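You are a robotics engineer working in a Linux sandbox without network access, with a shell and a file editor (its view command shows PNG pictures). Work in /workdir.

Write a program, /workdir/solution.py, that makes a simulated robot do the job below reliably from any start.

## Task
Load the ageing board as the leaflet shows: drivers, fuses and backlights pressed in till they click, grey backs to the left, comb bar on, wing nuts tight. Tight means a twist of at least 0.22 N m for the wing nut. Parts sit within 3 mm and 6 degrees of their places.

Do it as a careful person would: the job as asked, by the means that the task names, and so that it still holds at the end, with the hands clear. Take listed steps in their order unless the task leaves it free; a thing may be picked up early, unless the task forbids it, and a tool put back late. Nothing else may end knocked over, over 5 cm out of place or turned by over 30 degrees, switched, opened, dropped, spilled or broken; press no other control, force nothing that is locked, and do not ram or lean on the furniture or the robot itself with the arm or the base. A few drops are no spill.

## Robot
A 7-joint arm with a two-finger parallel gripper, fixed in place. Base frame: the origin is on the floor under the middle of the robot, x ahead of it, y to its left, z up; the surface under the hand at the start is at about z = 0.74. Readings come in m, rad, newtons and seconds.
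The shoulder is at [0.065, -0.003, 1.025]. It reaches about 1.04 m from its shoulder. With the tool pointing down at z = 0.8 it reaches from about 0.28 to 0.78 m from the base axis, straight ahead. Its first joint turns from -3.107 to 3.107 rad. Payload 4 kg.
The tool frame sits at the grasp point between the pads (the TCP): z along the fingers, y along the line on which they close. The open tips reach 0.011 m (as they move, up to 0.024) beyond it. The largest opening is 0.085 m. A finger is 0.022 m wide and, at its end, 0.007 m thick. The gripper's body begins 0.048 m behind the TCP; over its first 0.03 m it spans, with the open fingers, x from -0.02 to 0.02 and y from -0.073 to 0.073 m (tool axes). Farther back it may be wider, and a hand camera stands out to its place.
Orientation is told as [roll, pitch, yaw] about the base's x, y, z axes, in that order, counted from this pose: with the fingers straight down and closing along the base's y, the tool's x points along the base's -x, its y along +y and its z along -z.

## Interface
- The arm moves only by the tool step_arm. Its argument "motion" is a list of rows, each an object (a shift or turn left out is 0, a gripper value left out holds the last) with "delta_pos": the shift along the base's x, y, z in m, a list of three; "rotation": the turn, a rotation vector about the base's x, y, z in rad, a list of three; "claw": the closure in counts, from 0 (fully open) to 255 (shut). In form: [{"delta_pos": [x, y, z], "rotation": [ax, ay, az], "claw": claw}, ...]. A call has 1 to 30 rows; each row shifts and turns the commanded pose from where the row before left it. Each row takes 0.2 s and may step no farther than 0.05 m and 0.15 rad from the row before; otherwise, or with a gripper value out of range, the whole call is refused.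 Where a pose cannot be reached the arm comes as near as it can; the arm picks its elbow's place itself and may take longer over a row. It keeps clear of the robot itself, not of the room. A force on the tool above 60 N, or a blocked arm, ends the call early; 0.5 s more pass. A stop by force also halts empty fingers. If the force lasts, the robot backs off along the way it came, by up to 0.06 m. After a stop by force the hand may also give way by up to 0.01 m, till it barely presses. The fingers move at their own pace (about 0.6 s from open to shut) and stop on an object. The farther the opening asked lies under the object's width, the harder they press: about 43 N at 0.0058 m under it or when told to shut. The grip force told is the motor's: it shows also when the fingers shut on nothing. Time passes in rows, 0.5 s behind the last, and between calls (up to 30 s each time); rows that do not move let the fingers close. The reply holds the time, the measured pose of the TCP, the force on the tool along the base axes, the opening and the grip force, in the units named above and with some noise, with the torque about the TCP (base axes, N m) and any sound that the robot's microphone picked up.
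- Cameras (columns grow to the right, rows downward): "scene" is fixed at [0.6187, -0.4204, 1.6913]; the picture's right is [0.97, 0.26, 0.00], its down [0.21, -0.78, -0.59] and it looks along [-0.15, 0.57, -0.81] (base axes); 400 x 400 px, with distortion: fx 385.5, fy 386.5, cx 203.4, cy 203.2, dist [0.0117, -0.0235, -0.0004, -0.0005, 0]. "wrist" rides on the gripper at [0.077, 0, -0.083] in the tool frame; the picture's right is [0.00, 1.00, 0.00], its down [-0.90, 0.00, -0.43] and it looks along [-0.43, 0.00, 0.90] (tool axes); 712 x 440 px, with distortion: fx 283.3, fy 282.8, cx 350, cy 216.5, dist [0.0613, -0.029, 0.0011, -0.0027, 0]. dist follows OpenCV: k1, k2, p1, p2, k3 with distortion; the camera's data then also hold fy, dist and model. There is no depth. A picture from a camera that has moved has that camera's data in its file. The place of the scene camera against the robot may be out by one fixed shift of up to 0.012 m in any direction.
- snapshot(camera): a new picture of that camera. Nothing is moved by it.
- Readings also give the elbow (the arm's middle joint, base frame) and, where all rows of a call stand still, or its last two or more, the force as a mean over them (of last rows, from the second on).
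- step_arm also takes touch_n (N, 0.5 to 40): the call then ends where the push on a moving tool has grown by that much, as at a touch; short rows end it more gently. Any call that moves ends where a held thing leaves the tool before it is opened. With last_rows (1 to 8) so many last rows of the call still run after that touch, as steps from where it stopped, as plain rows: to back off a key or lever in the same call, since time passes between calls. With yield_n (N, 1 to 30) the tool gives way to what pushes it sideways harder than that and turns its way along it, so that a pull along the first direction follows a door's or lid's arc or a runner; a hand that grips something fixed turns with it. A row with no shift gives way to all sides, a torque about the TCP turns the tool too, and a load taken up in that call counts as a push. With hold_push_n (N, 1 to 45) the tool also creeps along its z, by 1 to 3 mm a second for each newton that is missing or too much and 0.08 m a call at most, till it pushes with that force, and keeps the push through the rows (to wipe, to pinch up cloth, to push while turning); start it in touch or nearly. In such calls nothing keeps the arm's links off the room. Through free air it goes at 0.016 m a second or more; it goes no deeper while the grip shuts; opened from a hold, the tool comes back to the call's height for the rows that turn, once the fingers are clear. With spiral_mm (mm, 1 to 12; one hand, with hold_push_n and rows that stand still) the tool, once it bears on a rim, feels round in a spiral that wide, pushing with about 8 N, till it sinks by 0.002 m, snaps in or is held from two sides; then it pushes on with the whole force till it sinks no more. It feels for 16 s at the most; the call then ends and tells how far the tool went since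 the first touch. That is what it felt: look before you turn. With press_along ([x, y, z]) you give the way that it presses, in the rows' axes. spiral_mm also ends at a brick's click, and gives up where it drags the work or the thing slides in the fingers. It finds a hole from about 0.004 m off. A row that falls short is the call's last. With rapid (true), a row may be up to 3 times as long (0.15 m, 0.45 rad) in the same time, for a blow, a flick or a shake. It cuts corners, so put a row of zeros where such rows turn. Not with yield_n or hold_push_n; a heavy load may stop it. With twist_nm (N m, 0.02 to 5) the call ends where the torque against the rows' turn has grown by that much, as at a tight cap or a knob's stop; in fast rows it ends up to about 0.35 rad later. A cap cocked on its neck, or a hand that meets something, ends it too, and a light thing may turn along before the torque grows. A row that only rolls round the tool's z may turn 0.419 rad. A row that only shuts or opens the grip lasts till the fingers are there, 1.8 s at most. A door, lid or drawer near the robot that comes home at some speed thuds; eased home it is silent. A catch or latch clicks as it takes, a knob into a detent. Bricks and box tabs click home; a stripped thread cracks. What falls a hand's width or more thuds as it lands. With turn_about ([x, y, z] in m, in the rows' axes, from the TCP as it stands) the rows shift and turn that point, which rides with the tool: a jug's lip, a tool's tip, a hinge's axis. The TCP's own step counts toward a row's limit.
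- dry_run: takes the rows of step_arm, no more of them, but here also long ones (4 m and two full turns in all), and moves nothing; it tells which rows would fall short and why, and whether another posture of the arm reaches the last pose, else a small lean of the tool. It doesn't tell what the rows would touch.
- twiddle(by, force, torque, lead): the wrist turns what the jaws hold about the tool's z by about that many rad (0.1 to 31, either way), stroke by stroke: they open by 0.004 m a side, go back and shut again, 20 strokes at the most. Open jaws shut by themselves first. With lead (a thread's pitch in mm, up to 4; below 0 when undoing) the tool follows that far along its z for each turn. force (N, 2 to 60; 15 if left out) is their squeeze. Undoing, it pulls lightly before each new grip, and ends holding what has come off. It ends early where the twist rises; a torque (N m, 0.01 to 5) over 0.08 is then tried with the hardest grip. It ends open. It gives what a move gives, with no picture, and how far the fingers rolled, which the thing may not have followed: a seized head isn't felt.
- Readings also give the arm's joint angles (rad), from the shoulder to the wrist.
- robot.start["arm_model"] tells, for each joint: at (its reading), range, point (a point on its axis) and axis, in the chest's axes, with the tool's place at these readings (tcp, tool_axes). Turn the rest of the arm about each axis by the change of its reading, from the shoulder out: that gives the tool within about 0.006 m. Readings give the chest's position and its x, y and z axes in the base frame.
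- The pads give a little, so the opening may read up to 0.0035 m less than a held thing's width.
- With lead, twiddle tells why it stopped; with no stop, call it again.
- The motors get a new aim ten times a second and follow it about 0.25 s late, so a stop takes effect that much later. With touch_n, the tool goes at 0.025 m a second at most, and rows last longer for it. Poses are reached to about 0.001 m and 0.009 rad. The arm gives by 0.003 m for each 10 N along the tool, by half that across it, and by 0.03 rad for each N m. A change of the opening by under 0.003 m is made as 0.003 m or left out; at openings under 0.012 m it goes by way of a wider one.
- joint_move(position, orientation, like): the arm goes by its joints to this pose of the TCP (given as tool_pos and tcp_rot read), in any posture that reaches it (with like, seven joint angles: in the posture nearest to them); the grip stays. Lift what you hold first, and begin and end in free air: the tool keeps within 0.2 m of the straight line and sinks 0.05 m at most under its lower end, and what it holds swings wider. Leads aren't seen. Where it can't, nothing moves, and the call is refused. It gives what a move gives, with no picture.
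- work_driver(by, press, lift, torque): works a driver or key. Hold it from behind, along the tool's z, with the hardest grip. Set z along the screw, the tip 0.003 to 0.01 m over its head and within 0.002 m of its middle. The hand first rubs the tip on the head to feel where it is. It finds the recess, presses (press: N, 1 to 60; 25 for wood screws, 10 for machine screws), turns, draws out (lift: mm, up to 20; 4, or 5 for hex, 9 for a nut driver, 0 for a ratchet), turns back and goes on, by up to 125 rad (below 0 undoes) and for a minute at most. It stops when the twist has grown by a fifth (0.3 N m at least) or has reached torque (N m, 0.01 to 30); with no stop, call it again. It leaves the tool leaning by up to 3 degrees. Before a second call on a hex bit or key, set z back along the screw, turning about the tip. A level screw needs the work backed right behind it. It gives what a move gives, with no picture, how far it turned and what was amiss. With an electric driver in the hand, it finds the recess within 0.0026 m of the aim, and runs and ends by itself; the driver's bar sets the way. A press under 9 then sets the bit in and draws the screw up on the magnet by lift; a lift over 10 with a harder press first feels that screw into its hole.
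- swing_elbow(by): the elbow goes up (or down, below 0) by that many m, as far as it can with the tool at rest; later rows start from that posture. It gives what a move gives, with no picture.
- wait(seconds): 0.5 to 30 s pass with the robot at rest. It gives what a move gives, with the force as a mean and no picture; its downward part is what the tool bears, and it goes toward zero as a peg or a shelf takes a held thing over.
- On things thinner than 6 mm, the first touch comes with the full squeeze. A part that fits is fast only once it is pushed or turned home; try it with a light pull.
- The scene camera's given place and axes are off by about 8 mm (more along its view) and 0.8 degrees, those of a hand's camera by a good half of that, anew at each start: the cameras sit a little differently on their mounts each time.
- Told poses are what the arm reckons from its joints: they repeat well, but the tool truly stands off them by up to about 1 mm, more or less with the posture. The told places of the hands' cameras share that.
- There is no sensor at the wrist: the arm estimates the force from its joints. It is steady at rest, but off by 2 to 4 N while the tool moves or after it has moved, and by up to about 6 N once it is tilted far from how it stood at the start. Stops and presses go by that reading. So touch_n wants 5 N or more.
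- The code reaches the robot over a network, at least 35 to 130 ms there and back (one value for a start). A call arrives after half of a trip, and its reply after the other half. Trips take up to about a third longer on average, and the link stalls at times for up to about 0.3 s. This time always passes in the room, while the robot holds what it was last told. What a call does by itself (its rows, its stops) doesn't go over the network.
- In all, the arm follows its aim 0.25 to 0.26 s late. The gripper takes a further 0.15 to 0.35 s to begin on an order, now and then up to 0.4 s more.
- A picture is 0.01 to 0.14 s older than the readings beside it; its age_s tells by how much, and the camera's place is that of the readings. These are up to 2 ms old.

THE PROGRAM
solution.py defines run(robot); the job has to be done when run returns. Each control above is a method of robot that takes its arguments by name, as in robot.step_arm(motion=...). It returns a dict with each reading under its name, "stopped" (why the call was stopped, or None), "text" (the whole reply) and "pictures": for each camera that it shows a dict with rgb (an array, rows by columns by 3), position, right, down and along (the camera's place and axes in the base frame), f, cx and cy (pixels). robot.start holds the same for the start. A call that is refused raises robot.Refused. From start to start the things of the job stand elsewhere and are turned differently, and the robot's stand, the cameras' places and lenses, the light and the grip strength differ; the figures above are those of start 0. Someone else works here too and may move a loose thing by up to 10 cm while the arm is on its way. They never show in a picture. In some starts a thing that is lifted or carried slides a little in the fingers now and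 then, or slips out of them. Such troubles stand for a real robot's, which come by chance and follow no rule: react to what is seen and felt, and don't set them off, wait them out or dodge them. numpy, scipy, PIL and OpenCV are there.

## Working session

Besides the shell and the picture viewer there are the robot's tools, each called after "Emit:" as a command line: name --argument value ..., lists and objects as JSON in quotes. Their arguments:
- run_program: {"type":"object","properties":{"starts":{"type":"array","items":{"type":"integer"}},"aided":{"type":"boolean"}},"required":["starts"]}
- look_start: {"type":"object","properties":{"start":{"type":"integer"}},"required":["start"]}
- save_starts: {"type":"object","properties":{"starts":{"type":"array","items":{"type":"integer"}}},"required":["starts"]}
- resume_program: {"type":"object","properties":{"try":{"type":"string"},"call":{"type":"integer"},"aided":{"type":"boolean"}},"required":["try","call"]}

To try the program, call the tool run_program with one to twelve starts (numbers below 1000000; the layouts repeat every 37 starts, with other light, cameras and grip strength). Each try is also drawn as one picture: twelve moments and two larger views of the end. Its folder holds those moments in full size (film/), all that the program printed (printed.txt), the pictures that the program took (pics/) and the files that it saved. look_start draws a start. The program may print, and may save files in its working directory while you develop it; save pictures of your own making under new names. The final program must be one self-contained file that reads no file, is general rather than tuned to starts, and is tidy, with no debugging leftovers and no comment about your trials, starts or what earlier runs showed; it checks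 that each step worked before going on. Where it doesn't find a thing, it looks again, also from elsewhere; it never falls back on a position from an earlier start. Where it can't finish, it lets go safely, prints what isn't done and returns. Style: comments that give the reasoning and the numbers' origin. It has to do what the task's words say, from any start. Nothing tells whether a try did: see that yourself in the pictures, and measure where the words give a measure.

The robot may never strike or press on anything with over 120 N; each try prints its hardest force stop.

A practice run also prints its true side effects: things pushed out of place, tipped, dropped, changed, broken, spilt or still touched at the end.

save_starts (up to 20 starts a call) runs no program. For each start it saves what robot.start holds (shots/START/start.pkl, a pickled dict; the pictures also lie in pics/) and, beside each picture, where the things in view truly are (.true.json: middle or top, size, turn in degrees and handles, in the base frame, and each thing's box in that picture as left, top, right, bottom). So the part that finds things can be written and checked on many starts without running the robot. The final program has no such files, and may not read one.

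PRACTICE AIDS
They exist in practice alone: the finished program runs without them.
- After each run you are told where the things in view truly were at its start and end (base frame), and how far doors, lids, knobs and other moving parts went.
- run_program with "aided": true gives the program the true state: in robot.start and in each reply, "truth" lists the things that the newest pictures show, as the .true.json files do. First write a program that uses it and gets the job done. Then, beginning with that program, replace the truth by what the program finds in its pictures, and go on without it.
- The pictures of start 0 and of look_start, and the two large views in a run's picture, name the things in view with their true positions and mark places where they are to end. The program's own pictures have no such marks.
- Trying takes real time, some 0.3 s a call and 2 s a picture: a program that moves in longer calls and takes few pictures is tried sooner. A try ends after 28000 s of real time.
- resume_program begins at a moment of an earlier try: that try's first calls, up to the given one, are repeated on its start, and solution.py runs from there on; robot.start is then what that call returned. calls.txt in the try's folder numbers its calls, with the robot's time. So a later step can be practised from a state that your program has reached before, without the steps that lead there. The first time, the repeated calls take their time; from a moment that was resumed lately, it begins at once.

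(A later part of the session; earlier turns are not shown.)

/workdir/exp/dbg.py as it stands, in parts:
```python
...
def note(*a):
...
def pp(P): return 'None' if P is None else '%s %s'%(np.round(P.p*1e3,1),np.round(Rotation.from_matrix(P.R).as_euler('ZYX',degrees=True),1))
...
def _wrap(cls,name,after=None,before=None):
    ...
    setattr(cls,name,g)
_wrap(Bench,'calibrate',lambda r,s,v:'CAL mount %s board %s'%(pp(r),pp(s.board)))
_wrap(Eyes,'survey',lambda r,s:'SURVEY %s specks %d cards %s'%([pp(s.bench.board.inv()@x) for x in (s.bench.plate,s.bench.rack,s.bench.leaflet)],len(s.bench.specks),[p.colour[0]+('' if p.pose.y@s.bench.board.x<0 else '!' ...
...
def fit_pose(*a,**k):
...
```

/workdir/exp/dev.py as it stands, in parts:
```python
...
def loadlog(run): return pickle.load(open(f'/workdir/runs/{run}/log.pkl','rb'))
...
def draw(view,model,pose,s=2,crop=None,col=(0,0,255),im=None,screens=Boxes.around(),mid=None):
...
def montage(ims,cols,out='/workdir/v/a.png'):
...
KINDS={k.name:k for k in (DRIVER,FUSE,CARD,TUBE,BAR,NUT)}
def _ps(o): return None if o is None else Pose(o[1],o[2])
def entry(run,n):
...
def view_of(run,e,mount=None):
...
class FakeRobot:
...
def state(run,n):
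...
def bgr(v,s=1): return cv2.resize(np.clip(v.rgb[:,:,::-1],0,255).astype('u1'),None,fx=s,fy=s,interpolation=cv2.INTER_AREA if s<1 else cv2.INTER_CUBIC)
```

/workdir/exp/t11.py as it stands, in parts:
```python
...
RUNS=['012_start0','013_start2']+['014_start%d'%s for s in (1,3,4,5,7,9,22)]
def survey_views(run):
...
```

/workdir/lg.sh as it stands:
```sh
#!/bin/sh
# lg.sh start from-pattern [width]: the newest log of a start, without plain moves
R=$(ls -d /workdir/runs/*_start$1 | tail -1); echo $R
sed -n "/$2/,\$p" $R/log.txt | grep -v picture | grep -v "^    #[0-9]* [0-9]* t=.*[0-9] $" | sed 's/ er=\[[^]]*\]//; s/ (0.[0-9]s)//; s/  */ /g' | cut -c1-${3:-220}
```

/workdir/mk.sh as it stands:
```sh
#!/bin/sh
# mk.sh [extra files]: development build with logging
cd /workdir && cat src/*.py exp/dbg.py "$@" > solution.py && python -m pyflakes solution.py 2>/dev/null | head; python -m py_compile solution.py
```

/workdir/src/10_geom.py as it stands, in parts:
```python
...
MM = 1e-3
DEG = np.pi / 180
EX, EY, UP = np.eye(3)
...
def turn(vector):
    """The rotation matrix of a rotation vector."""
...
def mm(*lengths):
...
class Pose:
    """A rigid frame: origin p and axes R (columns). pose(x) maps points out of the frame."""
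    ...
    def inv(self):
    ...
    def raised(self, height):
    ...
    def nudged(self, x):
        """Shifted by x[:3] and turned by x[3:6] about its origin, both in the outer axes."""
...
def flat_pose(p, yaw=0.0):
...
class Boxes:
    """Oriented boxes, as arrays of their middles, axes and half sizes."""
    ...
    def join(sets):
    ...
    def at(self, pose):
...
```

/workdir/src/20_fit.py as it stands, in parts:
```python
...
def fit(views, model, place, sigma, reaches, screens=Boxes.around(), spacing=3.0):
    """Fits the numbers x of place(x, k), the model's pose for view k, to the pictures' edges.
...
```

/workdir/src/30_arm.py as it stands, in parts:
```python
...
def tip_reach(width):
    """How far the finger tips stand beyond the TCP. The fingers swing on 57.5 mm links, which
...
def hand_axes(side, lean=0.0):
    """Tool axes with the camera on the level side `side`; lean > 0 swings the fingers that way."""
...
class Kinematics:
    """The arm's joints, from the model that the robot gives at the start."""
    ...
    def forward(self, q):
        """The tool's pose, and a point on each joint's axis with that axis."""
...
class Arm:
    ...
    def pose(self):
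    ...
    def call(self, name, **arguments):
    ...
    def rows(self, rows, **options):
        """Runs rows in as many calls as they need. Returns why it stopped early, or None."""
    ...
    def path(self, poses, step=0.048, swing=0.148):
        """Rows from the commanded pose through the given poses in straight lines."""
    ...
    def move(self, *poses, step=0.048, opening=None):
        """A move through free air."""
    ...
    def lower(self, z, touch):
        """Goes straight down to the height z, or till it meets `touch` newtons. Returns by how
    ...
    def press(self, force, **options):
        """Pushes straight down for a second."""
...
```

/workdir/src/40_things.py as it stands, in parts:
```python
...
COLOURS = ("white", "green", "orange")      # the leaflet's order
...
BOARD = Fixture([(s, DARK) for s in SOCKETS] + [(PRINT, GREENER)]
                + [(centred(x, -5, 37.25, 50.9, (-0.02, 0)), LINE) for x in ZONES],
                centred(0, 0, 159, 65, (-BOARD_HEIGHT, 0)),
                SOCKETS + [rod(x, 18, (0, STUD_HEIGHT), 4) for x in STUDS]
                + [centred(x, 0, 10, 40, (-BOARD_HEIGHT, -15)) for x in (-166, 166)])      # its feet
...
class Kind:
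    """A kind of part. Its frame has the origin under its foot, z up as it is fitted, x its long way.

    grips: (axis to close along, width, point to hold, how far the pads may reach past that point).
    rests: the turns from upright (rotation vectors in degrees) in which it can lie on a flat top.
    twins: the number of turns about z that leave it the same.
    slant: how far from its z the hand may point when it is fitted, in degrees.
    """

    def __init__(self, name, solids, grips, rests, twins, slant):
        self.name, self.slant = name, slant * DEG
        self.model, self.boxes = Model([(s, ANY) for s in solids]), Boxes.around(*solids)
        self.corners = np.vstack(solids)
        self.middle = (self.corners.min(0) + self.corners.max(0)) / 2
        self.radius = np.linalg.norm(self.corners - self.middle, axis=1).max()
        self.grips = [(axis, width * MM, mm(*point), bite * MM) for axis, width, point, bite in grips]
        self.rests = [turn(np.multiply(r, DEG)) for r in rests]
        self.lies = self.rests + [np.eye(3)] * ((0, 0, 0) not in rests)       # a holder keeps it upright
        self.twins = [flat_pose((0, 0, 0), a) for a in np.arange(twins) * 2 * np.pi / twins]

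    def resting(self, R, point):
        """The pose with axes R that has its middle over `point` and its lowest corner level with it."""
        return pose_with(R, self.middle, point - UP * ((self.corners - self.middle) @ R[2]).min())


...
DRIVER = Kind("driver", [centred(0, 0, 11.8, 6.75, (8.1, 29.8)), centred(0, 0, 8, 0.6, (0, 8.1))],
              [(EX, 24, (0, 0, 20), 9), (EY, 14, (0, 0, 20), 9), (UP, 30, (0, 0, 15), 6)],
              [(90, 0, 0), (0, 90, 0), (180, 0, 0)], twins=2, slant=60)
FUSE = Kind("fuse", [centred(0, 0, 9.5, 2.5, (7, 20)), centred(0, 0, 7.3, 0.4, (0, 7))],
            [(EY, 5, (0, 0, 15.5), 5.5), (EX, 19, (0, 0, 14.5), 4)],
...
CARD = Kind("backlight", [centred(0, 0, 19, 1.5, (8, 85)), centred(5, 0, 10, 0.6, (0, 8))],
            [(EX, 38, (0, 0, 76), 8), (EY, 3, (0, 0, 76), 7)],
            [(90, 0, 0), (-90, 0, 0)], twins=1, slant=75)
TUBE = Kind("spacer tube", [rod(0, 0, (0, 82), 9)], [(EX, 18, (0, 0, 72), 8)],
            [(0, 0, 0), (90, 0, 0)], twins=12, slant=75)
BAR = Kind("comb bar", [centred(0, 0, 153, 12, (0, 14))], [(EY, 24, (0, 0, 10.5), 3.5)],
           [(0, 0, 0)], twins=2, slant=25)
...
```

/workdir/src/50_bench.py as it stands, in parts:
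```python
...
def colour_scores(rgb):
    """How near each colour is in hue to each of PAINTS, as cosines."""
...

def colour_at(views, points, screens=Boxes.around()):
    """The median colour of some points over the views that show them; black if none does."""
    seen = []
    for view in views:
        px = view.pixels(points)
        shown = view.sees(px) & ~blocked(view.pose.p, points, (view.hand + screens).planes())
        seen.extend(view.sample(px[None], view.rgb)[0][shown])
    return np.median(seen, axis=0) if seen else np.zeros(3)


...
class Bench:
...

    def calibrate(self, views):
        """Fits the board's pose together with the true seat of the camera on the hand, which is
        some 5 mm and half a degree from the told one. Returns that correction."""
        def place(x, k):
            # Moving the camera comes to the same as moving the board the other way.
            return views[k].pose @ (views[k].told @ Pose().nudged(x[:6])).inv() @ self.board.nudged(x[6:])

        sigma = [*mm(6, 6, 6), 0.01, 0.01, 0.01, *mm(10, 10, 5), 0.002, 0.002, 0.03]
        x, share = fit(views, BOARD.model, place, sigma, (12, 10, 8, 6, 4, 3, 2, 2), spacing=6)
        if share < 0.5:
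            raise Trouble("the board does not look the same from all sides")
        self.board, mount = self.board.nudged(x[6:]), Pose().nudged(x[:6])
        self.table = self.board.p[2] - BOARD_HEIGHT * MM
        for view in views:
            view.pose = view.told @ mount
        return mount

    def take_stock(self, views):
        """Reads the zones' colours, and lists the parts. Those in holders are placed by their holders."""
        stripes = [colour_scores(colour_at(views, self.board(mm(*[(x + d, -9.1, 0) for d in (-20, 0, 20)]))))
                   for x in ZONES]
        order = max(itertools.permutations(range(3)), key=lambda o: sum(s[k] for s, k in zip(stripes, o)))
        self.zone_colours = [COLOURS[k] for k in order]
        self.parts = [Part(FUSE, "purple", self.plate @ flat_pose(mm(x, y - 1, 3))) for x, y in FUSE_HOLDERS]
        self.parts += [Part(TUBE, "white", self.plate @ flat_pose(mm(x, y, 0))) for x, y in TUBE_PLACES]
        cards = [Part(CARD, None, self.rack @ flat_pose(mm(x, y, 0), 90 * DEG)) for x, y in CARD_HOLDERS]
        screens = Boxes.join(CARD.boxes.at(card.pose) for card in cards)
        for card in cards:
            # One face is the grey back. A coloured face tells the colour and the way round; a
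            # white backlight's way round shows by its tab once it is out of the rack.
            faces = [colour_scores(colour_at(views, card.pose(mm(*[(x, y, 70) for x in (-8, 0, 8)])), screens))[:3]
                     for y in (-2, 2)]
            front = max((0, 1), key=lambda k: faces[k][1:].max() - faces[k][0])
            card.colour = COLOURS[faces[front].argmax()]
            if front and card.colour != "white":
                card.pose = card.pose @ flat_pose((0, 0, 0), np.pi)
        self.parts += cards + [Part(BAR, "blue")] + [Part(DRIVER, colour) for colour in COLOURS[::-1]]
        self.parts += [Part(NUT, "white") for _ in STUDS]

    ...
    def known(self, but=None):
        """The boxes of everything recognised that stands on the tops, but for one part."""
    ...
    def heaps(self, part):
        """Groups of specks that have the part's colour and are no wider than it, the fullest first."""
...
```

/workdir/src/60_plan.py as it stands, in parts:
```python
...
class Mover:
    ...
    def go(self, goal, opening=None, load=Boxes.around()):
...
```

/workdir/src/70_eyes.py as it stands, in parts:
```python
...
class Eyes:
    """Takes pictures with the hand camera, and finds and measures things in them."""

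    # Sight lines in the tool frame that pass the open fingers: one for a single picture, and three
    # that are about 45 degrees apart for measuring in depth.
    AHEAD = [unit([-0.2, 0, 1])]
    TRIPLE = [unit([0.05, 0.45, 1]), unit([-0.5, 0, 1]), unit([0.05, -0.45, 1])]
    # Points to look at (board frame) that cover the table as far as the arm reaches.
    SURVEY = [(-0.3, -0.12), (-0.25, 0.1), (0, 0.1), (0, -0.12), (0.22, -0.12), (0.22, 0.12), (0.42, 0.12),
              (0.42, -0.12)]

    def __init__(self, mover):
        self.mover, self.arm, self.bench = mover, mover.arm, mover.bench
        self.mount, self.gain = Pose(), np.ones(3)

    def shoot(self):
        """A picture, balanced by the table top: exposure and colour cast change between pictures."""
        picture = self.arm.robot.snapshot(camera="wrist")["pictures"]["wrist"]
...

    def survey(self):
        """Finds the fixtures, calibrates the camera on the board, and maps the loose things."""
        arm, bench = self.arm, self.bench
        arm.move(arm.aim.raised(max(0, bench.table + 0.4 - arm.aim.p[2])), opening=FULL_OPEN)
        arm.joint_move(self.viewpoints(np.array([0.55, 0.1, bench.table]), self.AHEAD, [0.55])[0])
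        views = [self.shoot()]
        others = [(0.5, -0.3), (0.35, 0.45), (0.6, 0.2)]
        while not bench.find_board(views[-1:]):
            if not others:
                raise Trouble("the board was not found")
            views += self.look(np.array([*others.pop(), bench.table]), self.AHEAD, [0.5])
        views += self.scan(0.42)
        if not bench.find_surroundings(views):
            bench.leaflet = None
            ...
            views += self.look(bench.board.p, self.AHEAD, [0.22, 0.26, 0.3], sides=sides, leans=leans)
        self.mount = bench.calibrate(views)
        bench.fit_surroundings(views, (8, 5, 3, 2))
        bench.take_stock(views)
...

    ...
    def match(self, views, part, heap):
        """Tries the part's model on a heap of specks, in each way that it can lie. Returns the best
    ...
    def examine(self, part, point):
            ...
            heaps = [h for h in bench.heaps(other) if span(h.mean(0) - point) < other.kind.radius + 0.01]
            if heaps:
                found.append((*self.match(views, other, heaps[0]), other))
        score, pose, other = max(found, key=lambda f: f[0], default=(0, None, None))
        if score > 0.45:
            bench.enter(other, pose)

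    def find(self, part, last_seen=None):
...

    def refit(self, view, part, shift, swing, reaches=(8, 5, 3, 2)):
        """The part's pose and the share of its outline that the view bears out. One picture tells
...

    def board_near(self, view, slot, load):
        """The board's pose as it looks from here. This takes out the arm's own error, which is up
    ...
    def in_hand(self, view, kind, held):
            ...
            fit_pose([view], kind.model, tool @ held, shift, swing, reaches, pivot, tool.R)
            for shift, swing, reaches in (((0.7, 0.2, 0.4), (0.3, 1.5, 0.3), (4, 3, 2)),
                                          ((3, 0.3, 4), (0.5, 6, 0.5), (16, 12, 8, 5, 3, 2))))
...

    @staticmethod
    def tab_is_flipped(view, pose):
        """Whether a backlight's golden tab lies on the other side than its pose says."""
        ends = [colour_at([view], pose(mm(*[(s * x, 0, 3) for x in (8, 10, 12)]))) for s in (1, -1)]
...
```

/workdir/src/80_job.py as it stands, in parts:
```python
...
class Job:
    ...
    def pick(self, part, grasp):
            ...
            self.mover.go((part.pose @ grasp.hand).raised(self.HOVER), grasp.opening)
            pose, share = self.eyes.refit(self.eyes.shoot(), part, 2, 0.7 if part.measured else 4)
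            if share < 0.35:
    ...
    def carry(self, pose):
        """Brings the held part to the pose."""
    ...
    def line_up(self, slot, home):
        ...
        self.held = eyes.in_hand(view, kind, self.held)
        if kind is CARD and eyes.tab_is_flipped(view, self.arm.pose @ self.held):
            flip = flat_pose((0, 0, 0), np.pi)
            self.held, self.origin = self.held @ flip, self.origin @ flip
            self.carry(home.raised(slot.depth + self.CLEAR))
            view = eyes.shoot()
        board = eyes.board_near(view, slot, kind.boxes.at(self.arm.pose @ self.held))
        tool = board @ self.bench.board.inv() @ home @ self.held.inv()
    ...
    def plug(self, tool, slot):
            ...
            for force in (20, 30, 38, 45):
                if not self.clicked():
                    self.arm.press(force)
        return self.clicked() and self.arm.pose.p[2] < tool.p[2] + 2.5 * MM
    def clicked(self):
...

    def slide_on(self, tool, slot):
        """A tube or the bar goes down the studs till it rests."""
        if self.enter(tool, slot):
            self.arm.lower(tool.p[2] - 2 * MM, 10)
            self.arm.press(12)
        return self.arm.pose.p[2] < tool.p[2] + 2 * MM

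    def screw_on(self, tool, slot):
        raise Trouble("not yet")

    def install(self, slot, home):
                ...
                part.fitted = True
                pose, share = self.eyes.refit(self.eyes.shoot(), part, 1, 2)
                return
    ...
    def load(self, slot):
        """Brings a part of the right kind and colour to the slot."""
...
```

```bash
cd /workdir && cat > exp/t14.py <<'E'
__name__='x'
exec(open('/workdir/exp/t11.py').read())
K=Kinematics(FakeRobot(2).start)
for run in ['017_start2','013_start2','014_start5','014_start9','014_start22','012_start0']:
    views,e=survey_views(run); board=_ps(e['fix'][0]); board=board.raised(.76-board.p[2])
    fw=[K.forward(en['q']) for en in loadlog(run)[:len(views)]]
    for mode in ('none','joints','shift'):
        def place(x,k):
            err=Pose()
            if mode=='joints':
                _,P,A=fw[k]; w=x[12:19]@A; t=-(np.cross(A,P)*x[12:19,None]).sum(0); err=Pose(t,turn(w))
            if mode=='shift': err=Pose(x[12+3*k:15+3*k])
            return views[k].pose@(err@views[k].told@Pose().nudged(x[:6])).inv()@board.nudged(x[6:12])
        sig=[*mm(6,6,6),.01,.01,.01,*mm(10,10,5),.002,.002,.03]+{'none':[],'joints':[0.002]*7,'shift':[.0005]*(3*len(views))}[mode]
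        x,share=fit(views,BOARD.model,place,sig,(12,10,8,6,4,3,2,2),spacing=6)
        print(run,mode,'%.2f'%share,pp(Pose().nudged(x[:6])),pp(board.nudged(x[6:12])),(x[12:19]*1e3).round(1) if mode=='joints' else '')
E
python exp/t14.py
```

```text
017_start2 none 0.78 [ 1.9 -1.4  5.9] [-0.1  0.5 -0.3] [491.1 -50.3 759.8] [-90.2   0.2   0.1] 
017_start2 joints 0.83 [ 2.6 -0.3  4.8] [ 0.   0.3 -0.1] [489.3 -50.4 762. ] [-90.1   0.1  -0. ] [-0.  -1.7 -1.1  1.6  3.   2.6  0. ]
017_start2 shift 0.84 [ 2.6 -1.2  6. ] [-0.1  0.4 -0.3] [490.9 -50.3 759.9] [-90.2   0.1  -0. ] 
013_start2 none 0.75 [ 1.5 -2.1  6.4] [-0.1  0.6 -0.4] [490.9 -50.2 758.9] [-90.2  -0.2  -0. ] 
013_start2 joints 0.79 [ 2.4 -0.4  6.4] [-0.   0.4 -0.1] [489.3 -50.4 760.7] [-90.1  -0.   -0. ] [-0.1 -2.1 -0.6  0.4  2.5  4.   0.2]
013_start2 shift 0.83 [ 2.3 -1.4  7.3] [-0.1  0.5 -0.3] [490.7 -50.4 758.5] [-90.2  -0.   -0.1] 
014_start5 none 0.75 [-4.1 -5.4 -1.5] [-0.  -0.1  0.2] [488.  276.1 760.6] [-45.1  -0.   -0.1] 
014_start5 joints 0.77 [-3.4 -5.1 -1.6] [-0.  -0.2  0.2] [487.  276.2 759.8] [-45.    0.1  -0.1] [ 0.1  2.8 -1.8 -0.3  0.9 -0.1  0.2]
014_start5 shift 0.81 [-3.8 -5.  -1.4] [-0.1 -0.1  0.3] [487.9 276.1 760.5] [-45.    0.1  -0.1] 
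014_start9 none 0.87 [ 1.7 -3.6 -2.1] [0.1 0.1 0.3] [558.9 205.2 761.4] [-45.  -0.  -0.] 
014_start9 joints 0.87 [ 1.7 -3.3 -2.4] [0.1 0.2 0.3] [558.4 205.4 761.4] [-45.   0.  -0.] [ 0.   0.9 -0.6 -0.2 -0.   0.6 -0. ]
014_start9 shift 0.87 [ 1.8 -3.4 -2. ] [0.1 0.1 0.3] [558.9 205.3 761.3] [-45.  -0.   0.] 
014_start22 none 0.85 [ 0.8  3.9 -2.1] [ 0.2  0.3 -0. ] [ 489.7 -150.1  761.1] [-90.   -0.1  -0.1] 
014_start22 joints 0.85 [ 1.   3.9 -2. ] [ 0.2  0.3 -0. ] [ 490.  -150.1  761. ] [-90.   -0.   -0.1] [-0.   0.5 -0.4 -0.8  0.6  0.3 -0.1]
014_start22 shift 0.86 [ 0.8  4.  -2.2] [ 0.2  0.3 -0. ] [ 489.8 -150.   761. ] [-90.   -0.   -0.1] 
012_start0 none 0.86 [ 0.2 -0.7 -3.9] [-0.  -0.1  0.3] [523.2 241.2 761.2] [-45.   -0.1   0. ] 
012_start0 joints 0.86 [ 0.4 -0.5 -4.2] [ 0.  -0.2  0.3] [523.1 240.5 760.9] [-45.  -0.  -0.] [ 0.   1.2  0.8  0.4  0.6 -0.4 -0.1]
012_start0 shift 0.86 [ 0.5 -0.5 -3.9] [-0.  -0.2  0.4] [523.3 241.3 761.1] [-45.  -0.   0.] 
```

```bash
cd /workdir && cat > exp/t15.py <<'E'
__name__='x'
exec(open('/workdir/exp/t11.py').read())
for run in RUNS:
    views,e=survey_views(run); j=state(run,e['n']); b=j.bench
    for v in views: v.pose=v.told@j.eyes.mount
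    cards=[p for p in b.parts if p.kind is CARD]
    screens = Boxes.join(CARD.boxes.at(card.pose) for card in cards)
    print(run,' '.join('%s:%d/%d'%(c.colour[0],*[colour_at(views,c.pose(mm(*[(x,y,70) for x in (-8,0,8)])),screens).max() for y in (-2,2)]) for c in cards))
E
python exp/t15.py
```

```text
012_start0 w:169/101 o:161/101 g:140/66 o:167/0 w:170/0 o:168/0 g:136/0 g:142/0 w:164/0
013_start2 w:169/107 o:163/108 g:150/97 o:159/0 w:167/0 o:170/0 g:132/0 g:138/0 w:163/0
014_start1 w:178/105 o:174/108 g:146/111 o:187/0 w:178/0 o:174/0 g:143/0 g:145/0 w:167/0
014_start3 w:173/102 o:162/104 g:146/66 o:166/0 w:174/0 o:170/0 g:141/0 g:143/0 w:166/0
014_start4 w:177/105 o:168/108 g:146/110 o:174/0 w:170/0 o:173/0 g:132/0 g:142/0 w:166/0
014_start5 w:174/114 o:185/122 g:150/88 o:189/0 w:190/0 o:191/0 g:139/0 g:152/0 w:175/0
014_start7 w:169/101 o:166/101 g:147/53 o:163/0 w:172/0 o:165/0 g:138/0 g:141/0 w:170/0
014_start9 w:173/104 o:177/104 g:142/68 o:180/0 w:176/0 o:178/0 g:140/0 g:140/0 w:167/0
014_start22 w:167/103 o:159/107 g:137/96 o:176/0 w:160/0 o:164/0 g:136/0 g:134/0 w:156/0
```

```bash
cd /workdir && python - <<'E'
def sub(f,a,b):
    s=open(f).read(); assert s.count(a)==1,(f,a,s.count(a)); open(f,'w').write(s.replace(a,b))
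sub('src/50_bench.py','''            # One face is the grey back. A coloured face tells the colour and the way round; a
            # white backlight's way round shows by its tab once it is out of the rack.
            faces = [colour_scores(colour_at(views, card.pose(mm(*[(x, y, 70) for x in (-8, 0, 8)])), screens))[:3]
                     for y in (-2, 2)]
            front = max((0, 1), key=lambda k: faces[k][1:].max() - faces[k][0])
            card.colour = COLOURS[faces[front].argmax()]
            if front and card.colour != "white":
                card.pose = card.pose @ flat_pose((0, 0, 0), np.pi)
''','''            # The front is more colourful than the grey back, or, if it is white, half as bright again.
            faces = [colour_at(views, card.pose(mm(*[(x, y, 70) for x in (-8, 0, 8)])), screens) for y in (-2, 2)]
            front = np.argmax([face.max() + np.ptp(face) for face in faces])
            card.colour, card.pose = lamp_colour(faces[front]), card.pose @ flat_pose((0, 0, 0), front * np.pi)
''')
sub('src/50_bench.py','''def colour_at(''','''def lamp_colour(rgb):
    return COLOURS[colour_scores(rgb)[:3].argmax()]


def colour_at(''')
sub('src/50_bench.py','''    def calibrate(self, views):
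        """Fits the board's pose together with the true seat of the camera on the hand, which is
        some 5 mm and half a degree from the told one. Returns that correction."""''','''    def calibrate(self, views, height_error):
        """Fits the board's pose together with the true seat of the camera on the hand, which is
        some 5 mm and half a degree from the told one. Returns that correction."""''')
sub('src/50_bench.py','*mm(10, 10, 5), 0.002','*mm(10, 10, height_error), 0.002')
sub('src/70_eyes.py','''        self.mount = bench.calibrate(views)
        bench.fit''','''        self.mount = bench.calibrate(views, 5)
        bench.take_stock(views)
        if self.feel_board():
            self.mount = bench.calibrate(views, 0.02)
        bench.fit''')
sub('src/70_eyes.py','''    def survey(self):''','''    def feel_board(self):
        """Pictures can hardly tell a lower board from a camera that sits lower on the hand, so the
        board's height is taken from a light touch on a bare part of it."""
        arm, bench = self.arm, self.bench
        point = bench.board(mm(0, -15, 0))
        tool = Pose(point + UP * tip_reach(0), hand_axes(bench.board.y))
        self.mover.go(tool.raised(8 * MM), MM)
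        arm.lower(tool.p[2] - 6 * MM, 6)
        rise = arm.pose.p[2] - tool.p[2]
        arm.move(tool.raised(0.03))
        if abs(rise) < 5 * MM:
            bench.board = bench.board.raised(rise)
        return abs(rise) < 5 * MM

    def survey(self):''')
sub('src/70_eyes.py','''    SURVEY = [(-0.3, -0.12), (-0.25, 0.1), (0, 0.1), (0, -0.12), (0.22, -0.12), (0.22, 0.12), (0.42, 0.12),
              (0.42, -0.12)]''','''    SURVEY = [(-0.3, -0.12), (-0.5, 0), (-0.25, 0.1), (0, 0.1), (0, -0.12), (0.22, -0.12), (0.22, 0.12),
              (0.42, 0.12), (0.42, -0.12)]''')
sub('src/70_eyes.py','''            if heaps:
                found.append((*self.match(views, other, heaps[0]), other))
        score, pose, other = max(found, key=lambda f: f[0], default=(0, None, None))
        if score > 0.45:''','''            if heaps:
                score, pose = self.match(views, other, heaps[0])
                if other.kind is not DRIVER or lamp_colour(colour_at(views, pose([DRIVER.middle]))) == other.colour:
                    found.append((score, pose, other))
        score, pose, other = max(found, key=lambda f: f[0], default=(0, None, None))
        if score > 0.55:''')
s=open('src/70_eyes.py').read(); s=s[:s.index('\n    @staticmethod\n    def tab_is_flipped')]; open('src/70_eyes.py','w').write(s)
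sub('src/70_eyes.py','((0.7, 0.2, 0.4), (0.3, 1.5, 0.3), (4, 3, 2))','((0.7, 0.3, 0.4), (0.6, 1.5, 0.3), (4, 3, 2))')
sub('src/80_job.py','''        if kind is CARD and eyes.tab_is_flipped(view, self.arm.pose @ self.held):
            flip = flat_pose((0, 0, 0), np.pi)
            self.held, self.origin = self.held @ flip, self.origin @ flip
            self.carry(home.raised(slot.depth + self.CLEAR))
            view = eyes.shoot()
''','')
sub('src/80_job.py','''                if not self.clicked():
''','''                if not self.clicked() and self.arm.pose.p[2] > tool.p[2] - MM:
''')
sub('src/40_things.py','[(EX, 38, (0, 0, 76), 8), (EY, 3, (0, 0, 76), 7)]','[(EY, 3, (5, 0, 76), 7), (EX, 38, (0, 0, 76), 8)]')
sub('exp/dbg.py',"lambda r,s,v:'CAL","lambda r,s,v,h:'CAL")
E
cat >> exp/dbg.py <<'E'
_wrap(Eyes,'feel_board',lambda r,s:'FEEL %s %.1f'%(r,s.bench.board.p[2]*1e3))
E
./mk.sh exp/x1.py
```

```text
(no output)
```

Emit:
run_program --starts '[2]' --aided true

```text
start 2: the program ran to its end; ended at 253 s after 150 calls; force stops 0; side effects: none; picture: runs/018_start2/film.png
truly, at the start (base frame, m): blue comb bar middle [0.328, -0.122, 0.747], turned 92.0 degrees; silver spacer tube middle [0.552, -0.315, 0.785], turned -90.0 degrees; silver spacer tube middle [0.552, -0.395, 0.785], turned -90.0 degrees; white plug-in backlight middle [0.47, 0.271, 0.786], turned -90.0 degrees; white plug-in backlight middle [0.545, 0.334, 0.786], turned -90.0 degrees; white plug-in backlight middle [0.395, 0.204, 0.786], turned -90.0 degrees; green plug-in backlight middle [0.395, 0.334, 0.786], turned -90.0 degrees; green plug-in backlight middle [0.545, 0.204, 0.786], turned -90.0 degrees; green plug-in backlight middle [0.47, 0.336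, 0.786], turned -90.0 degrees; orange plug-in backlight middle [0.545, 0.269, 0.786], turned -90.0 degrees; orange plug-in backlight middle [0.47, 0.204, 0.786], turned -90.0 degrees; orange plug-in backlight middle [0.395, 0.269, 0.786], turned -90.0 degrees; green driver block middle [0.726, -0.416, 0.747], turned -96.0 degrees; orange driver block middle [0.317, -0.383, 0.747], turned 127.0 degrees; white driver block middle [0.406, -0.193, 0.747], turned -127.0 degrees; purple fuse middle [0.445, -0.3, 0.757], turned -90.0 degrees
truly, at the end (base frame, m): blue comb bar middle [0.328, -0.122, 0.747], turned 92.0 degrees; silver spacer tube middle [0.542, -0.238, 0.748], turned -100.0 degrees; silver spacer tube middle [0.552, -0.395, 0.785], turned -90.0 degrees; white plug-in backlight middle [0.47, 0.271, 0.786], turned -90.0 degrees; white plug-in backlight middle [0.545, 0.334, 0.786], turned -90.0 degrees; white plug-in backlight middle [0.508, 0.054, 0.806], turned -89.0 degrees; green plug-in backlight middle [0.395, 0.334, 0.786], turned -90.0 degrees; green plug-in backlight middle [0.508, -0.05, 0.806], turned -90.0 degrees; green plug-in backlight middle [0.47, 0.336, 0.786], turned -90.0 degrees; orange plug-in backlight middle [0.545, 0.269, 0.786], turned -90.0 degrees; orange plug-in backlight middle [0.47, 0.204, 0.786], turned -90.0 degrees; orange plug-in backlight middle [0.395, 0.269, 0.786], turned -90.0 degrees; green driver block middle [0.726, -0.416, 0.747], turned -96.0 degrees; orange driver block middle [0.317, -0.383, 0.747], turned 127.0 degrees; white driver block middle [0.406, -0.193, 0.747], turned -127.0 degrees; purple fuse middle [0.452, 0.009, 0.775], turned 90.0 degrees
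Stopped: it does not go in.
The board is loaded.
```

```bash
cd /workdir; ./lg.sh 2 'CAL' 230 | head -120
```

```text
/workdir/runs/018_start2
CAL mount [ 1.9 -1.6 6.1] [-0.1 0.5 -0.3] board [491. -50.2 759.6] [-90.2 0.1 0. ]
 #39 4{'touch_n': 6} t=74 p=[476.5 -49.8 785.5] e=[0.5 0.5 7.6] F=[ 0.6 -1. 0.7] Tz=0.09 w=0.0 ['touch']
FEEL True 761.3
CAL mount [ 1.3 -1.1 4.5] [-0. 0.6 -0.3] board [491. -50.9 761.3] [-90.2 0.1 0.1]
SURVEY ['[306. -12.4 -16.5] [-0. -0.1 -0.1]', '[-321. -20.7 -17.5] [ 0.2 -0.1 -0.1]', '[-36.5 144. -21.4] [-3.5 -0.1 -0.1]'] specks 1003 cards ['w', 'o', 'g', 'o', 'w', 'o', 'g', 'g', 'w'] (4.3s)
== fuse of the white zone
 plan fuse w=5 open=15 pick yaw -56 lean 0 -> HOME yaw 89 lean 0 at [453. 8. 764.] tilt 0 hand [ 0. -0. 34.4]
 refit #44 fuse share 0.88 moved [-0.9 -0.6 -0. ] rot [ 0.2 -4. 3.6] TRUTH purple fu d=[-0.1 2.3 -0.4] tilt 8/4 yaw -90.0
 #46 7{'touch_n': 12} t=88 p=[ 443.6 -302.2 781.5] e=[ 0.2 0.1 -0.3] F=[-0.8 -0.8 2.3] Tz=0.19 w=14.8 
 in_hand #52 foot d(tool)=[-0.5 0. -0.2] rot [-0. 0.4 -0. ] shares [0.55 0.66] TRUTH purple fu d=[-1.4 1.5 1. ] tilt 1/0 yaw 90.0
 board_near #52 d=[-0.8 0.9 1.1]
 line_up tool home [452.3 9.8 799.3]
 #54 3{'touch_n': 8} t=104 p=[452.8 10.1 803. ] e=[0.4 0.3 3.7] F=[-0.9 -0.6 1.2] Tz=0.08 w=5.3 ['touch']
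 #55 5{'hold_push_n': 20} t=106 p=[452.7 8.9 801.5] e=[ 0.3 -0.9 -1.5] F=[-4.13 -1.52 16.61] Tz=0.13 w=5.3 
 #56 5{'hold_push_n': 30} t=107 p=[452.9 8.9 797.2] e=[ 0.5 -0.9 3.3] F=[-6.54 -2.12 26.41] Tz=0.12 w=5.3 ['heard: snap']
 seat fuse of the white zone True d=[ 0.6 -0.9 -2.1]
 refit #61 fuse share 0.87 moved [-0.9 0.5 -0. ] rot [-0.9 -0.9 0.4] TRUTH purple fu d=[-0.3 0.2 0.7] tilt 0/1 yaw 90.0
== white backlight 1
 plan backlight w=38 open=48 pick yaw 63 lean 0 -> HOME yaw 84 lean 0 at [509. 53. 763.] tilt 0 hand [ 0. -0. 90.9]
 refit #65 backlight share 0.94 moved [-1.5 -0.7 0.1] rot [ 1.8 -0.1 -0.4] TRUTH white plu d=[-0. -0.6 -0.7] tilt 2/2 yaw -90.0
 #67 7{'touch_n': 12} t=123 p=[394.9 203.4 834.9] e=[ 0.1 0.3 -0.2] F=[ 0. -1.1 2.4] Tz=0.05 w=47.9 
 in_hand #73 foot d(tool)=[-0.7 0.1 -0.1] rot [-0.3 -0.1 0.2] shares [0.77 0.76] TRUTH white plu d=[-0.9 0.4 -0.3] tilt 1/0 yaw -90.0
 board_near #73 d=[-0.7 1. -0.1]
 line_up tool home [508.9 54.6 854.2]
 #75 3{'touch_n': 8} t=136 p=[509.2 54.1 860.4] e=[ 0.3 -0.4 6.2] F=[ 0.5 -1.3 1.3] Tz=0.1 w=38.1 ['touch']
 #76 5{'hold_push_n': 20} t=137 p=[509.4 54.5 854.5] e=[ 0.5 -0. -5.9] F=[-2.57 -1.83 13.52] Tz=0.13 w=38.1 ['heard: snap']
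 seat white backlight 1 True d=[ 0.5 -0.1 0.3]
 refit #81 backlight share 0.53 moved [-0.7 0.4 0. ] rot [0.5 0.2 3.9] TRUTH white plu d=[-0.6 0.6 0.1] tilt 0/1 yaw -89.0
== green backlight 2
 plan backlight w=3 open=14 pick yaw -20 lean -0 -> HOME yaw 5 lean 0 at [509. -51. 763.] tilt 0 hand [ 5. -0. 93.4]
 refit #85 backlight share 0.68 moved [-0.6 0.9 0. ] rot [3.9 0.4 0.3] TRUTH green plu d=[-0.9 -2.1 -0.6] tilt 2/4 yaw -90.0
 #87 7{'touch_n': 12} t=154 p=[551. 203. 837.2] e=[-0.2 0.2 -0.1] F=[ 0. -0.3 2.5] Tz=0.08 w=13.7 
 in_hand #93 foot d(tool)=[ 1.4 -0.8 0.1] rot [ 0.4 0.9 -0. ] shares [0.71 0.69] TRUTH green plu d=[-1.3 0.4 -0.6] tilt 0/1 yaw -90.0
 board_near #93 d=[0.4 0.4 0.9]
 line_up tool home [514.1 -50.6 857.2]
 #95 3{'touch_n': 8} t=166 p=[514.5 -50.2 859.8] e=[0.4 0.4 2.6] F=[-0.9 -0.8 7.4] Tz=0.1 w=2.8 
 #96 5{'hold_push_n': 20} t=168 p=[514.3 -50.4 856.9] e=[ 0.2 0.2 -0.3] F=[-3.78 -0.13 16.97] Tz=0.03 w=2.8 ['heard: snap']
 seat green backlight 2 True d=[ 0.2 0.2 -0.3]
 refit #101 backlight share 0.91 moved [ 0.2 1. -0. ] rot [-0.9 -0.1 0.2] TRUTH green plu d=[-1.1 -0. 0.2] tilt 0/1 yaw -90.0
== left spacer tube
 plan spacer tube w=18 open=28 pick yaw -0 lean 0 -> HOME yaw -10 lean 0 at [509. 89. 761.] tilt 0 hand [ 0. 0. 88.4]
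 refit #103 spacer tube share 0.85 moved [-0. 1.9 0.2] rot [ 0.9 1.6 -0.2] TRUTH silver sp d=[ 0.1 0.3 -0.6] tilt 0/2 yaw -90.0
 #105 7{'touch_n': 12} t=180 p=[ 553.5 -316.1 831.8] e=[ 0.4 -0.2 -1.1] F=[ 0.2 -1.5 1.7] Tz=0.15 w=28.0 
 in_hand #111 foot d(tool)=[ 3.1 -0.4 0.1] rot [-0.3 2. 0. ] shares [0.81 0.56] TRUTH silver sp d=[-1.9 -0.4 -1.8] tilt 2/2 yaw -67.0
 board_near #111 d=[0.1 0.8 1. ]
 line_up tool home [509.6 89. 849.8]
 #113 4{'touch_n': 8} t=194 p=[509.6 88.9 945.8] e=[-0. -0.1 -0.2] F=[ 0.5 -0.5 1.5] Tz=0.08 w=16.8 
 #114 25{'touch_n': 10} t=196 p=[510. 89. 936.7] e=[ 0.4 -0. 88.9] F=[-0.3 -1.1 1. ] Tz=0.05 w=16.8 ['touch']
 #115 5{'hold_push_n': 12} t=198 p=[510.2 89. 936.7] e=[ 0.6 -0. 0. ] F=[-2.38 -1.67 10.5 ] Tz=0.05 w=16.8 
 seat left spacer tube False d=[ 0.6 0. 86.9]
 in_hand #122 foot d(tool)=[-1. 0.1 0.5] rot [-0.1 -1.6 0. ] shares [0.84 0.76] TRUTH silver sp d=[-3. 0.1 -3.1] tilt 1/2 yaw -67.0
 board_near #122 d=[0.1 0.7 0.8]
 line_up tool home [508.2 88.8 850.1]
 #124 4{'touch_n': 8} t=209 p=[508.6 88.7 945.9] e=[ 0.4 -0. -0.4] F=[ 0.7 -0.5 1.5] Tz=0.09 w=16.5 
 #125 25{'touch_n': 10} t=215 p=[509.6 89. 852.5] e=[1.4 0.3 4.4] F=[ 0.8 -0.9 9.3] Tz=0.2 w=16.5 
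 #126 5{'hold_push_n': 12} t=216 p=[509.6 89. 852.5] e=[1.4 0.3 4.4] F=[ 0.29 -0.91 11.36] Tz=0.22 w=16.5 
 seat left spacer tube False d=[1.4 0.2 2.4]
 in_hand #133 foot d(tool)=[ 0.1 -0.5 0.3] rot [ 0.2 0.1 -0. ] shares [0.82 0.53] TRUTH silver sp d=[-2.8 -0.1 -2.7] tilt 1/0 yaw -67.0
 board_near #133 d=[0.2 0.9 0.8]
 line_up tool home [508.4 88.7 850.3]
 #135 4{'touch_n': 8} t=229 p=[508.7 88.7 946.2] e=[ 0.3 -0.1 -0.3] F=[-0.2 0.7 1.3] Tz=0.03 w=16.5 
 #136 25{'touch_n': 10} t=231 p=[509.1 88.8 938.2] e=[ 0.7 0. 89.9] F=[-0.4 -0.4 1.6] Tz=-0.02 w=16.5 ['touch']
 #137 5{'hold_push_n': 12} t=232 p=[509.2 89. 938.2] e=[0.8 0.2 0. ] F=[-1.69 -1.33 10.4 ] Tz=-0.02 w=16.5 
 seat left spacer tube False d=[ 0.8 0.3 87.9]
 !! Job.install: Trouble('it does not go in')
 !! Job.load: Trouble('it does not go in')
 in_hand #145 foot d(tool)=[-1.4 0.5 0.1] rot [-0.2 -0.8 0. ] shares [0.83 0.87] TRUTH silver sp d=[-2.3 1.6 -2.5] tilt 2/3 yaw -98.0
 #147 8{'touch_n': 6} t=248 p=[ 551.2 -316.5 854.5] e=[-0.5 -0.2 23.8] F=[-0.6 -0.8 1.4] Tz=0.07 w=16.5 ['touch']
END cpu 7
```

```bash
cd /workdir && cat > exp/t8.py <<'E'
exec(open('/workdir/exp/dev.py').read())
run='018_start2'
ims=[]
for n,P in ((93,None),(101,None),(103,None),(111,None)):
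    v=view_of(run,n); j=state(run,n)
    im=bgr(v,2)
    if n==103:
        for p in j.bench.parts:
            if p.kind is TUBE and p.pose: im=draw(v,TUBE.model,p.pose,im=im)
    elif j.held is not None:
        im=draw(v,KINDS[entry(run,n)['held'][0]].model,j.arm.pose@j.held,im=im)
    ims.append(im[280:700,400:1000])
montage(ims,2)
E
python exp/t8.py; sed -n '/#105 /,/#111 /p' runs/018_start2/log.txt | cut -c1-140
```

```text
    #105 7{'touch_n': 12} t=180 p=[ 553.5 -316.1  831.8] e=[ 0.4 -0.2 -1.1] er=[ 0.2 -0.1  0.2] F=[ 0.2 -1.5  1.7] Tz=0.15 w=28.0 
    #106 2 t=182 p=[ 553.5 -316.   831.7] e=[ 0.4 -0.1 -1.2] er=[ 0.2 -0.1  0.2] F=[ 0.19 -1.61  1.88] Tz=0.15 w=16.8 
    #107 7 t=184 p=[ 552.7 -316.1  871.9] e=[-0.4 -0.2 -1. ] er=[ 0.2 -0.1  0.2] F=[ 0.44 -0.68 -1.29] Tz=0.05 w=16.8 
    #108 6 t=186 p=[ 553.4 -316.5  999.6] e=[ 0.3 -0.5 -0.2] er=[ 0.1 -0.1 -0.3] F=[-0.62 -0.31  0.  ] Tz=0.01 w=16.8 
    #109 19 t=190 p=[510.2  89.3 999.4] e=[ 0.6  0.3 -0.4] er=[-0.2  0.  -0.1] F=[-0.1  -1.91  0.74] Tz=0.06 w=16.8 
    #110 4 t=192 p=[509.4  88.9 966.1] e=[-0.2 -0.1 -0.5] er=[-0.2  0.  -0.1] F=[-1.1  -0.74 -0.66] Tz=0.05 w=16.8 
    #111 picture
```

View /workdir/v/a.png

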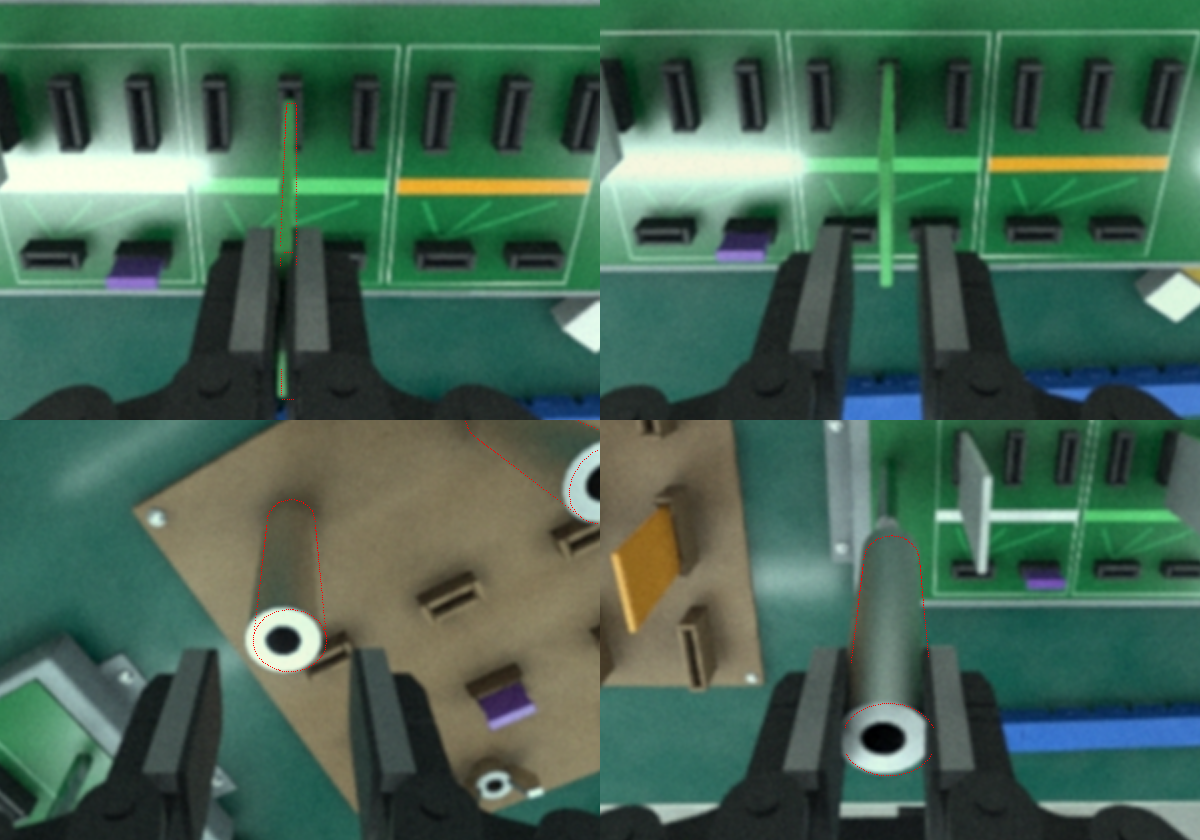

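```bash
cd /workdir && cat > exp/sub.py <<'E'
def sub(f,a,b):
    f='/workdir/'+f; s=open(f).read(); assert s.count(a)==1,(f,a,s.count(a)); open(f,'w').write(s.replace(a,b))
def between(f,a,z,b):
    f='/workdir/'+f; s=open(f).read(); assert s.count(a)==1,(f,a,s.count(a)); i=s.index(a); k=s.index(z,i) if z else len(s); open(f,'w').write(s[:i]+b+s[k:])
E
python - <<'E'
exec(open('/workdir/exp/sub.py').read())
between('src/70_eyes.py','    def refit(','    def board_near','''    def refit(self, view, part):
        """The part's pose and the share of its outline that the view bears out. One picture tells
        little about depth and tilt, so these are held to what is known; only in its holder may a
        part lean either way on its foot."""
        swing = (0.5, 0.5, 1) if part.measured else (part.kind.play, 0.2, 1)
        return fit_pose([view], part.kind.model, part.pose, (1.5, 1.5, 0.5 + part.measured), swing, (8, 5, 3, 2),
                        part.kind.middle * part.measured, part.pose.R, screens=self.bench.known(but=part))

''')
sub('src/70_eyes.py','''        swing = (0.5, 0.5, 1) if part.measured else (part.kind.play, 0.2, 1)
        return fit_pose([view], part.kind.model, part.pose, (1.5, 1.5, 0.5 + part.measured), swing, (8, 5, 3, 2),
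                        part.kind.middle * part.measured, part.pose.R, screens=self.bench.known(but=part))
''','''        pivot, axes, swing = part.kind.middle, np.eye(3), (0.3, 0.3, 0.7)
        if not part.measured:
            pivot, axes, swing = np.zeros(3), part.pose.R, (part.kind.play, 0.1, 1)
        return fit_pose([view], part.kind.model, part.pose, (1.5, 1.5, 0.4), swing, (8, 5, 3, 2), pivot, axes,
                        screens=self.bench.known(but=part))
''')
sub('src/70_eyes.py','((0.7, 0.3, 0.4), (0.6, 1.5, 0.3), (4, 3, 2))','((0.7, 0.3, 0.7), (0.4, 0.7, 0.3), (4, 3, 2))')
sub('src/40_things.py','''    slant: how far from its z the hand may point when it is fitted, in degrees.
''','''    slant: how far from its z the hand may point when it is fitted, in degrees.
    play: how far it can lean in its holder, in degrees.
''')
sub('src/40_things.py','''twins, slant):
        self.name, self.slant = name, slant * DEG''','''twins, slant, play=0.1):
        self.name, self.slant, self.play = name, slant * DEG, play''')
sub('src/40_things.py','''(180, 0, 0)], twins=2, slant=60)
# A back''','''(180, 0, 0)], twins=2, slant=60, play=8)
# A back''')
sub('src/40_things.py','twins=1, slant=75)','twins=1, slant=75, play=2)')
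sub('src/80_job.py','self.eyes.refit(self.eyes.shoot(), part, 2, 0.7 if part.measured else 4)','self.eyes.refit(self.eyes.shoot(), part)')
sub('src/80_job.py','self.eyes.refit(self.eyes.shoot(), part, 1, 2)','self.eyes.refit(self.eyes.shoot(), part)')
between('src/80_job.py','    def slide_on(','    def screw_on','''    def slide_on(self, tool, slot):
        """A tube or the bar goes down the studs till it rests. It may catch on a stud's top and
        on the shoulder under its thread."""
        for _ in range(4):
            if self.arm.lower(tool.p[2] - 4 * MM, 7) < 8 * MM:
                return True
            self.arm.press(10, spiral_mm=3)
        return False

''')
E
cat > exp/x1.py <<'E'
_steps=leaflet_steps
def leaflet_steps(z):
    s=_steps(z); return [s[k] for k in (15,16,17,18,19)]
def _work(self):
    self.eyes.survey(); self.undone=[]
    for slot in leaflet_steps(self.bench.zone_colours): self.load(slot)
Job.work=_work
def _nut(self,w='nut'):
    v=self.eyes.shoot(); note('   ',[[t[k] for k in ('centre','yaw','tilt','foot_top_z')] for t in v.truth if w in t['name']], self.arm.reply["joint angles"][6], self.arm.reply['wrist_torque'])
_so=Job.slide_on
def _slide(self,tool,slot):
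    r=_so(self,tool,slot)
    if slot.kind is BAR:
        arm=self.arm; _nut(self,'comb')
        ps=[arm.aim.nudged(np.array([1.5*MM*np.sin(t),1.5*MM*np.sin(t*1.5),0,0,0,0.012*np.sin(t*2.5)])) for t in np.linspace(0,4*np.pi,29)[1:]]
        arm.rows(arm.path(ps),hold_push_n=5,press_along=[0.,0.,-1.]); _nut(self,'comb')
        arm.press(10); _nut(self,'comb')
    return r
Job.slide_on=_slide
def _screw(self,tool,slot):
    arm=self.arm
    arm.lower(tool.p[2]+slot.depth-8*MM,6); _nut(self)
    arm.press(6); _nut(self)
    if 'left' in slot.name:
        for k in range(3):
            arm.call('twiddle',by=8,force=15,torque=0.35,lead=1.25); arm.aim=arm.pose; note(arm.reply['text'][-400:]); _nut(self)
    else:
        for k in range(2):
            arm.rows([{'rotation':[0,0,-0.14]}]*7,hold_push_n=6,press_along=[0.,0.,-1.],twist_nm=0.4); _nut(self)
        arm.aim=arm.pose
        for k in range(3):
            arm.call('twiddle',by=25,force=30,torque=0.35,lead=1.25); arm.aim=arm.pose; note(arm.reply['text'][-400:]); _nut(self)
    return True
Job.screw_on=_screw
E
./mk.sh exp/x1.py
```

```text
(no output)
```

Emit:
run_program --starts '[2]' --aided true

```text
start 2: the program ran to its end; ended at 704 s after 240 calls; force stops 0; side effects: none; picture: runs/019_start2/film.png
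truly, at the start (base frame, m): blue comb bar middle [0.328, -0.122, 0.747], turned 92.0 degrees; silver spacer tube middle [0.552, -0.315, 0.785], turned -90.0 degrees; silver spacer tube middle [0.552, -0.395, 0.785], turned -90.0 degrees; white plug-in backlight middle [0.47, 0.271, 0.786], turned -90.0 degrees; white plug-in backlight middle [0.545, 0.334, 0.786], turned -90.0 degrees; white plug-in backlight middle [0.395, 0.204, 0.786], turned -90.0 degrees; green plug-in backlight middle [0.395, 0.334, 0.786], turned -90.0 degrees; green plug-in backlight middle [0.545, 0.204, 0.786], turned -90.0 degrees; green plug-in backlight middle [0.47, 0.336, 0.786], turned -90.0 degrees; orange plug-in backlight middle [0.545, 0.269, 0.786], turned -90.0 degrees; orange plug-in backlight middle [0.47, 0.204, 0.786], turned -90.0 degrees; orange plug-in backlight middle [0.395, 0.269, 0.786], turned -90.0 degrees; green driver block middle [0.726, -0.416, 0.747], turned -96.0 degrees; orange driver block middle [0.317, -0.383, 0.747], turned 127.0 degrees; white driver block middle [0.406, -0.193, 0.747], turned -127.0 degrees; purple fuse middle [0.445, -0.3, 0.757], turned -90.0 degrees
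truly, at the end (base frame, m): blue comb bar middle [0.508, -0.05, 0.851], turned 90.0 degrees; silver spacer tube middle [0.508, 0.09, 0.803], turned -67.0 degrees; silver spacer tube middle [0.508, -0.19, 0.803], turned -96.0 degrees; white plug-in backlight middle [0.47, 0.271, 0.786], turned -90.0 degrees; white plug-in backlight middle [0.545, 0.334, 0.786], turned -90.0 degrees; white plug-in backlight middle [0.395, 0.204, 0.786], turned -90.0 degrees; green plug-in backlight middle [0.395, 0.334, 0.786], turned -90.0 degrees; green plug-in backlight middle [0.545, 0.204, 0.786], turned -90.0 degrees; green plug-in backlight middle [0.47, 0.336, 0.786], turned -90.0 degrees; orange plug-in backlight middle [0.545, 0.269, 0.786], turned -90.0 degrees; orange plug-in backlight middle [0.47, 0.204, 0.786], turned -90.0 degrees; orange plug-in backlight middle [0.395, 0.269, 0.786], turned -90.0 degrees; green driver block middle [0.726, -0.416, 0.747], turned -96.0 degrees; orange driver block middle [0.317, -0.383, 0.747], turned 127.0 degrees; white driver block middle [0.406, -0.193, 0.747], turned -127.0 degrees; purple fuse middle [0.445, -0.3, 0.757], turned -90.0 degrees
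The board is loaded.
```

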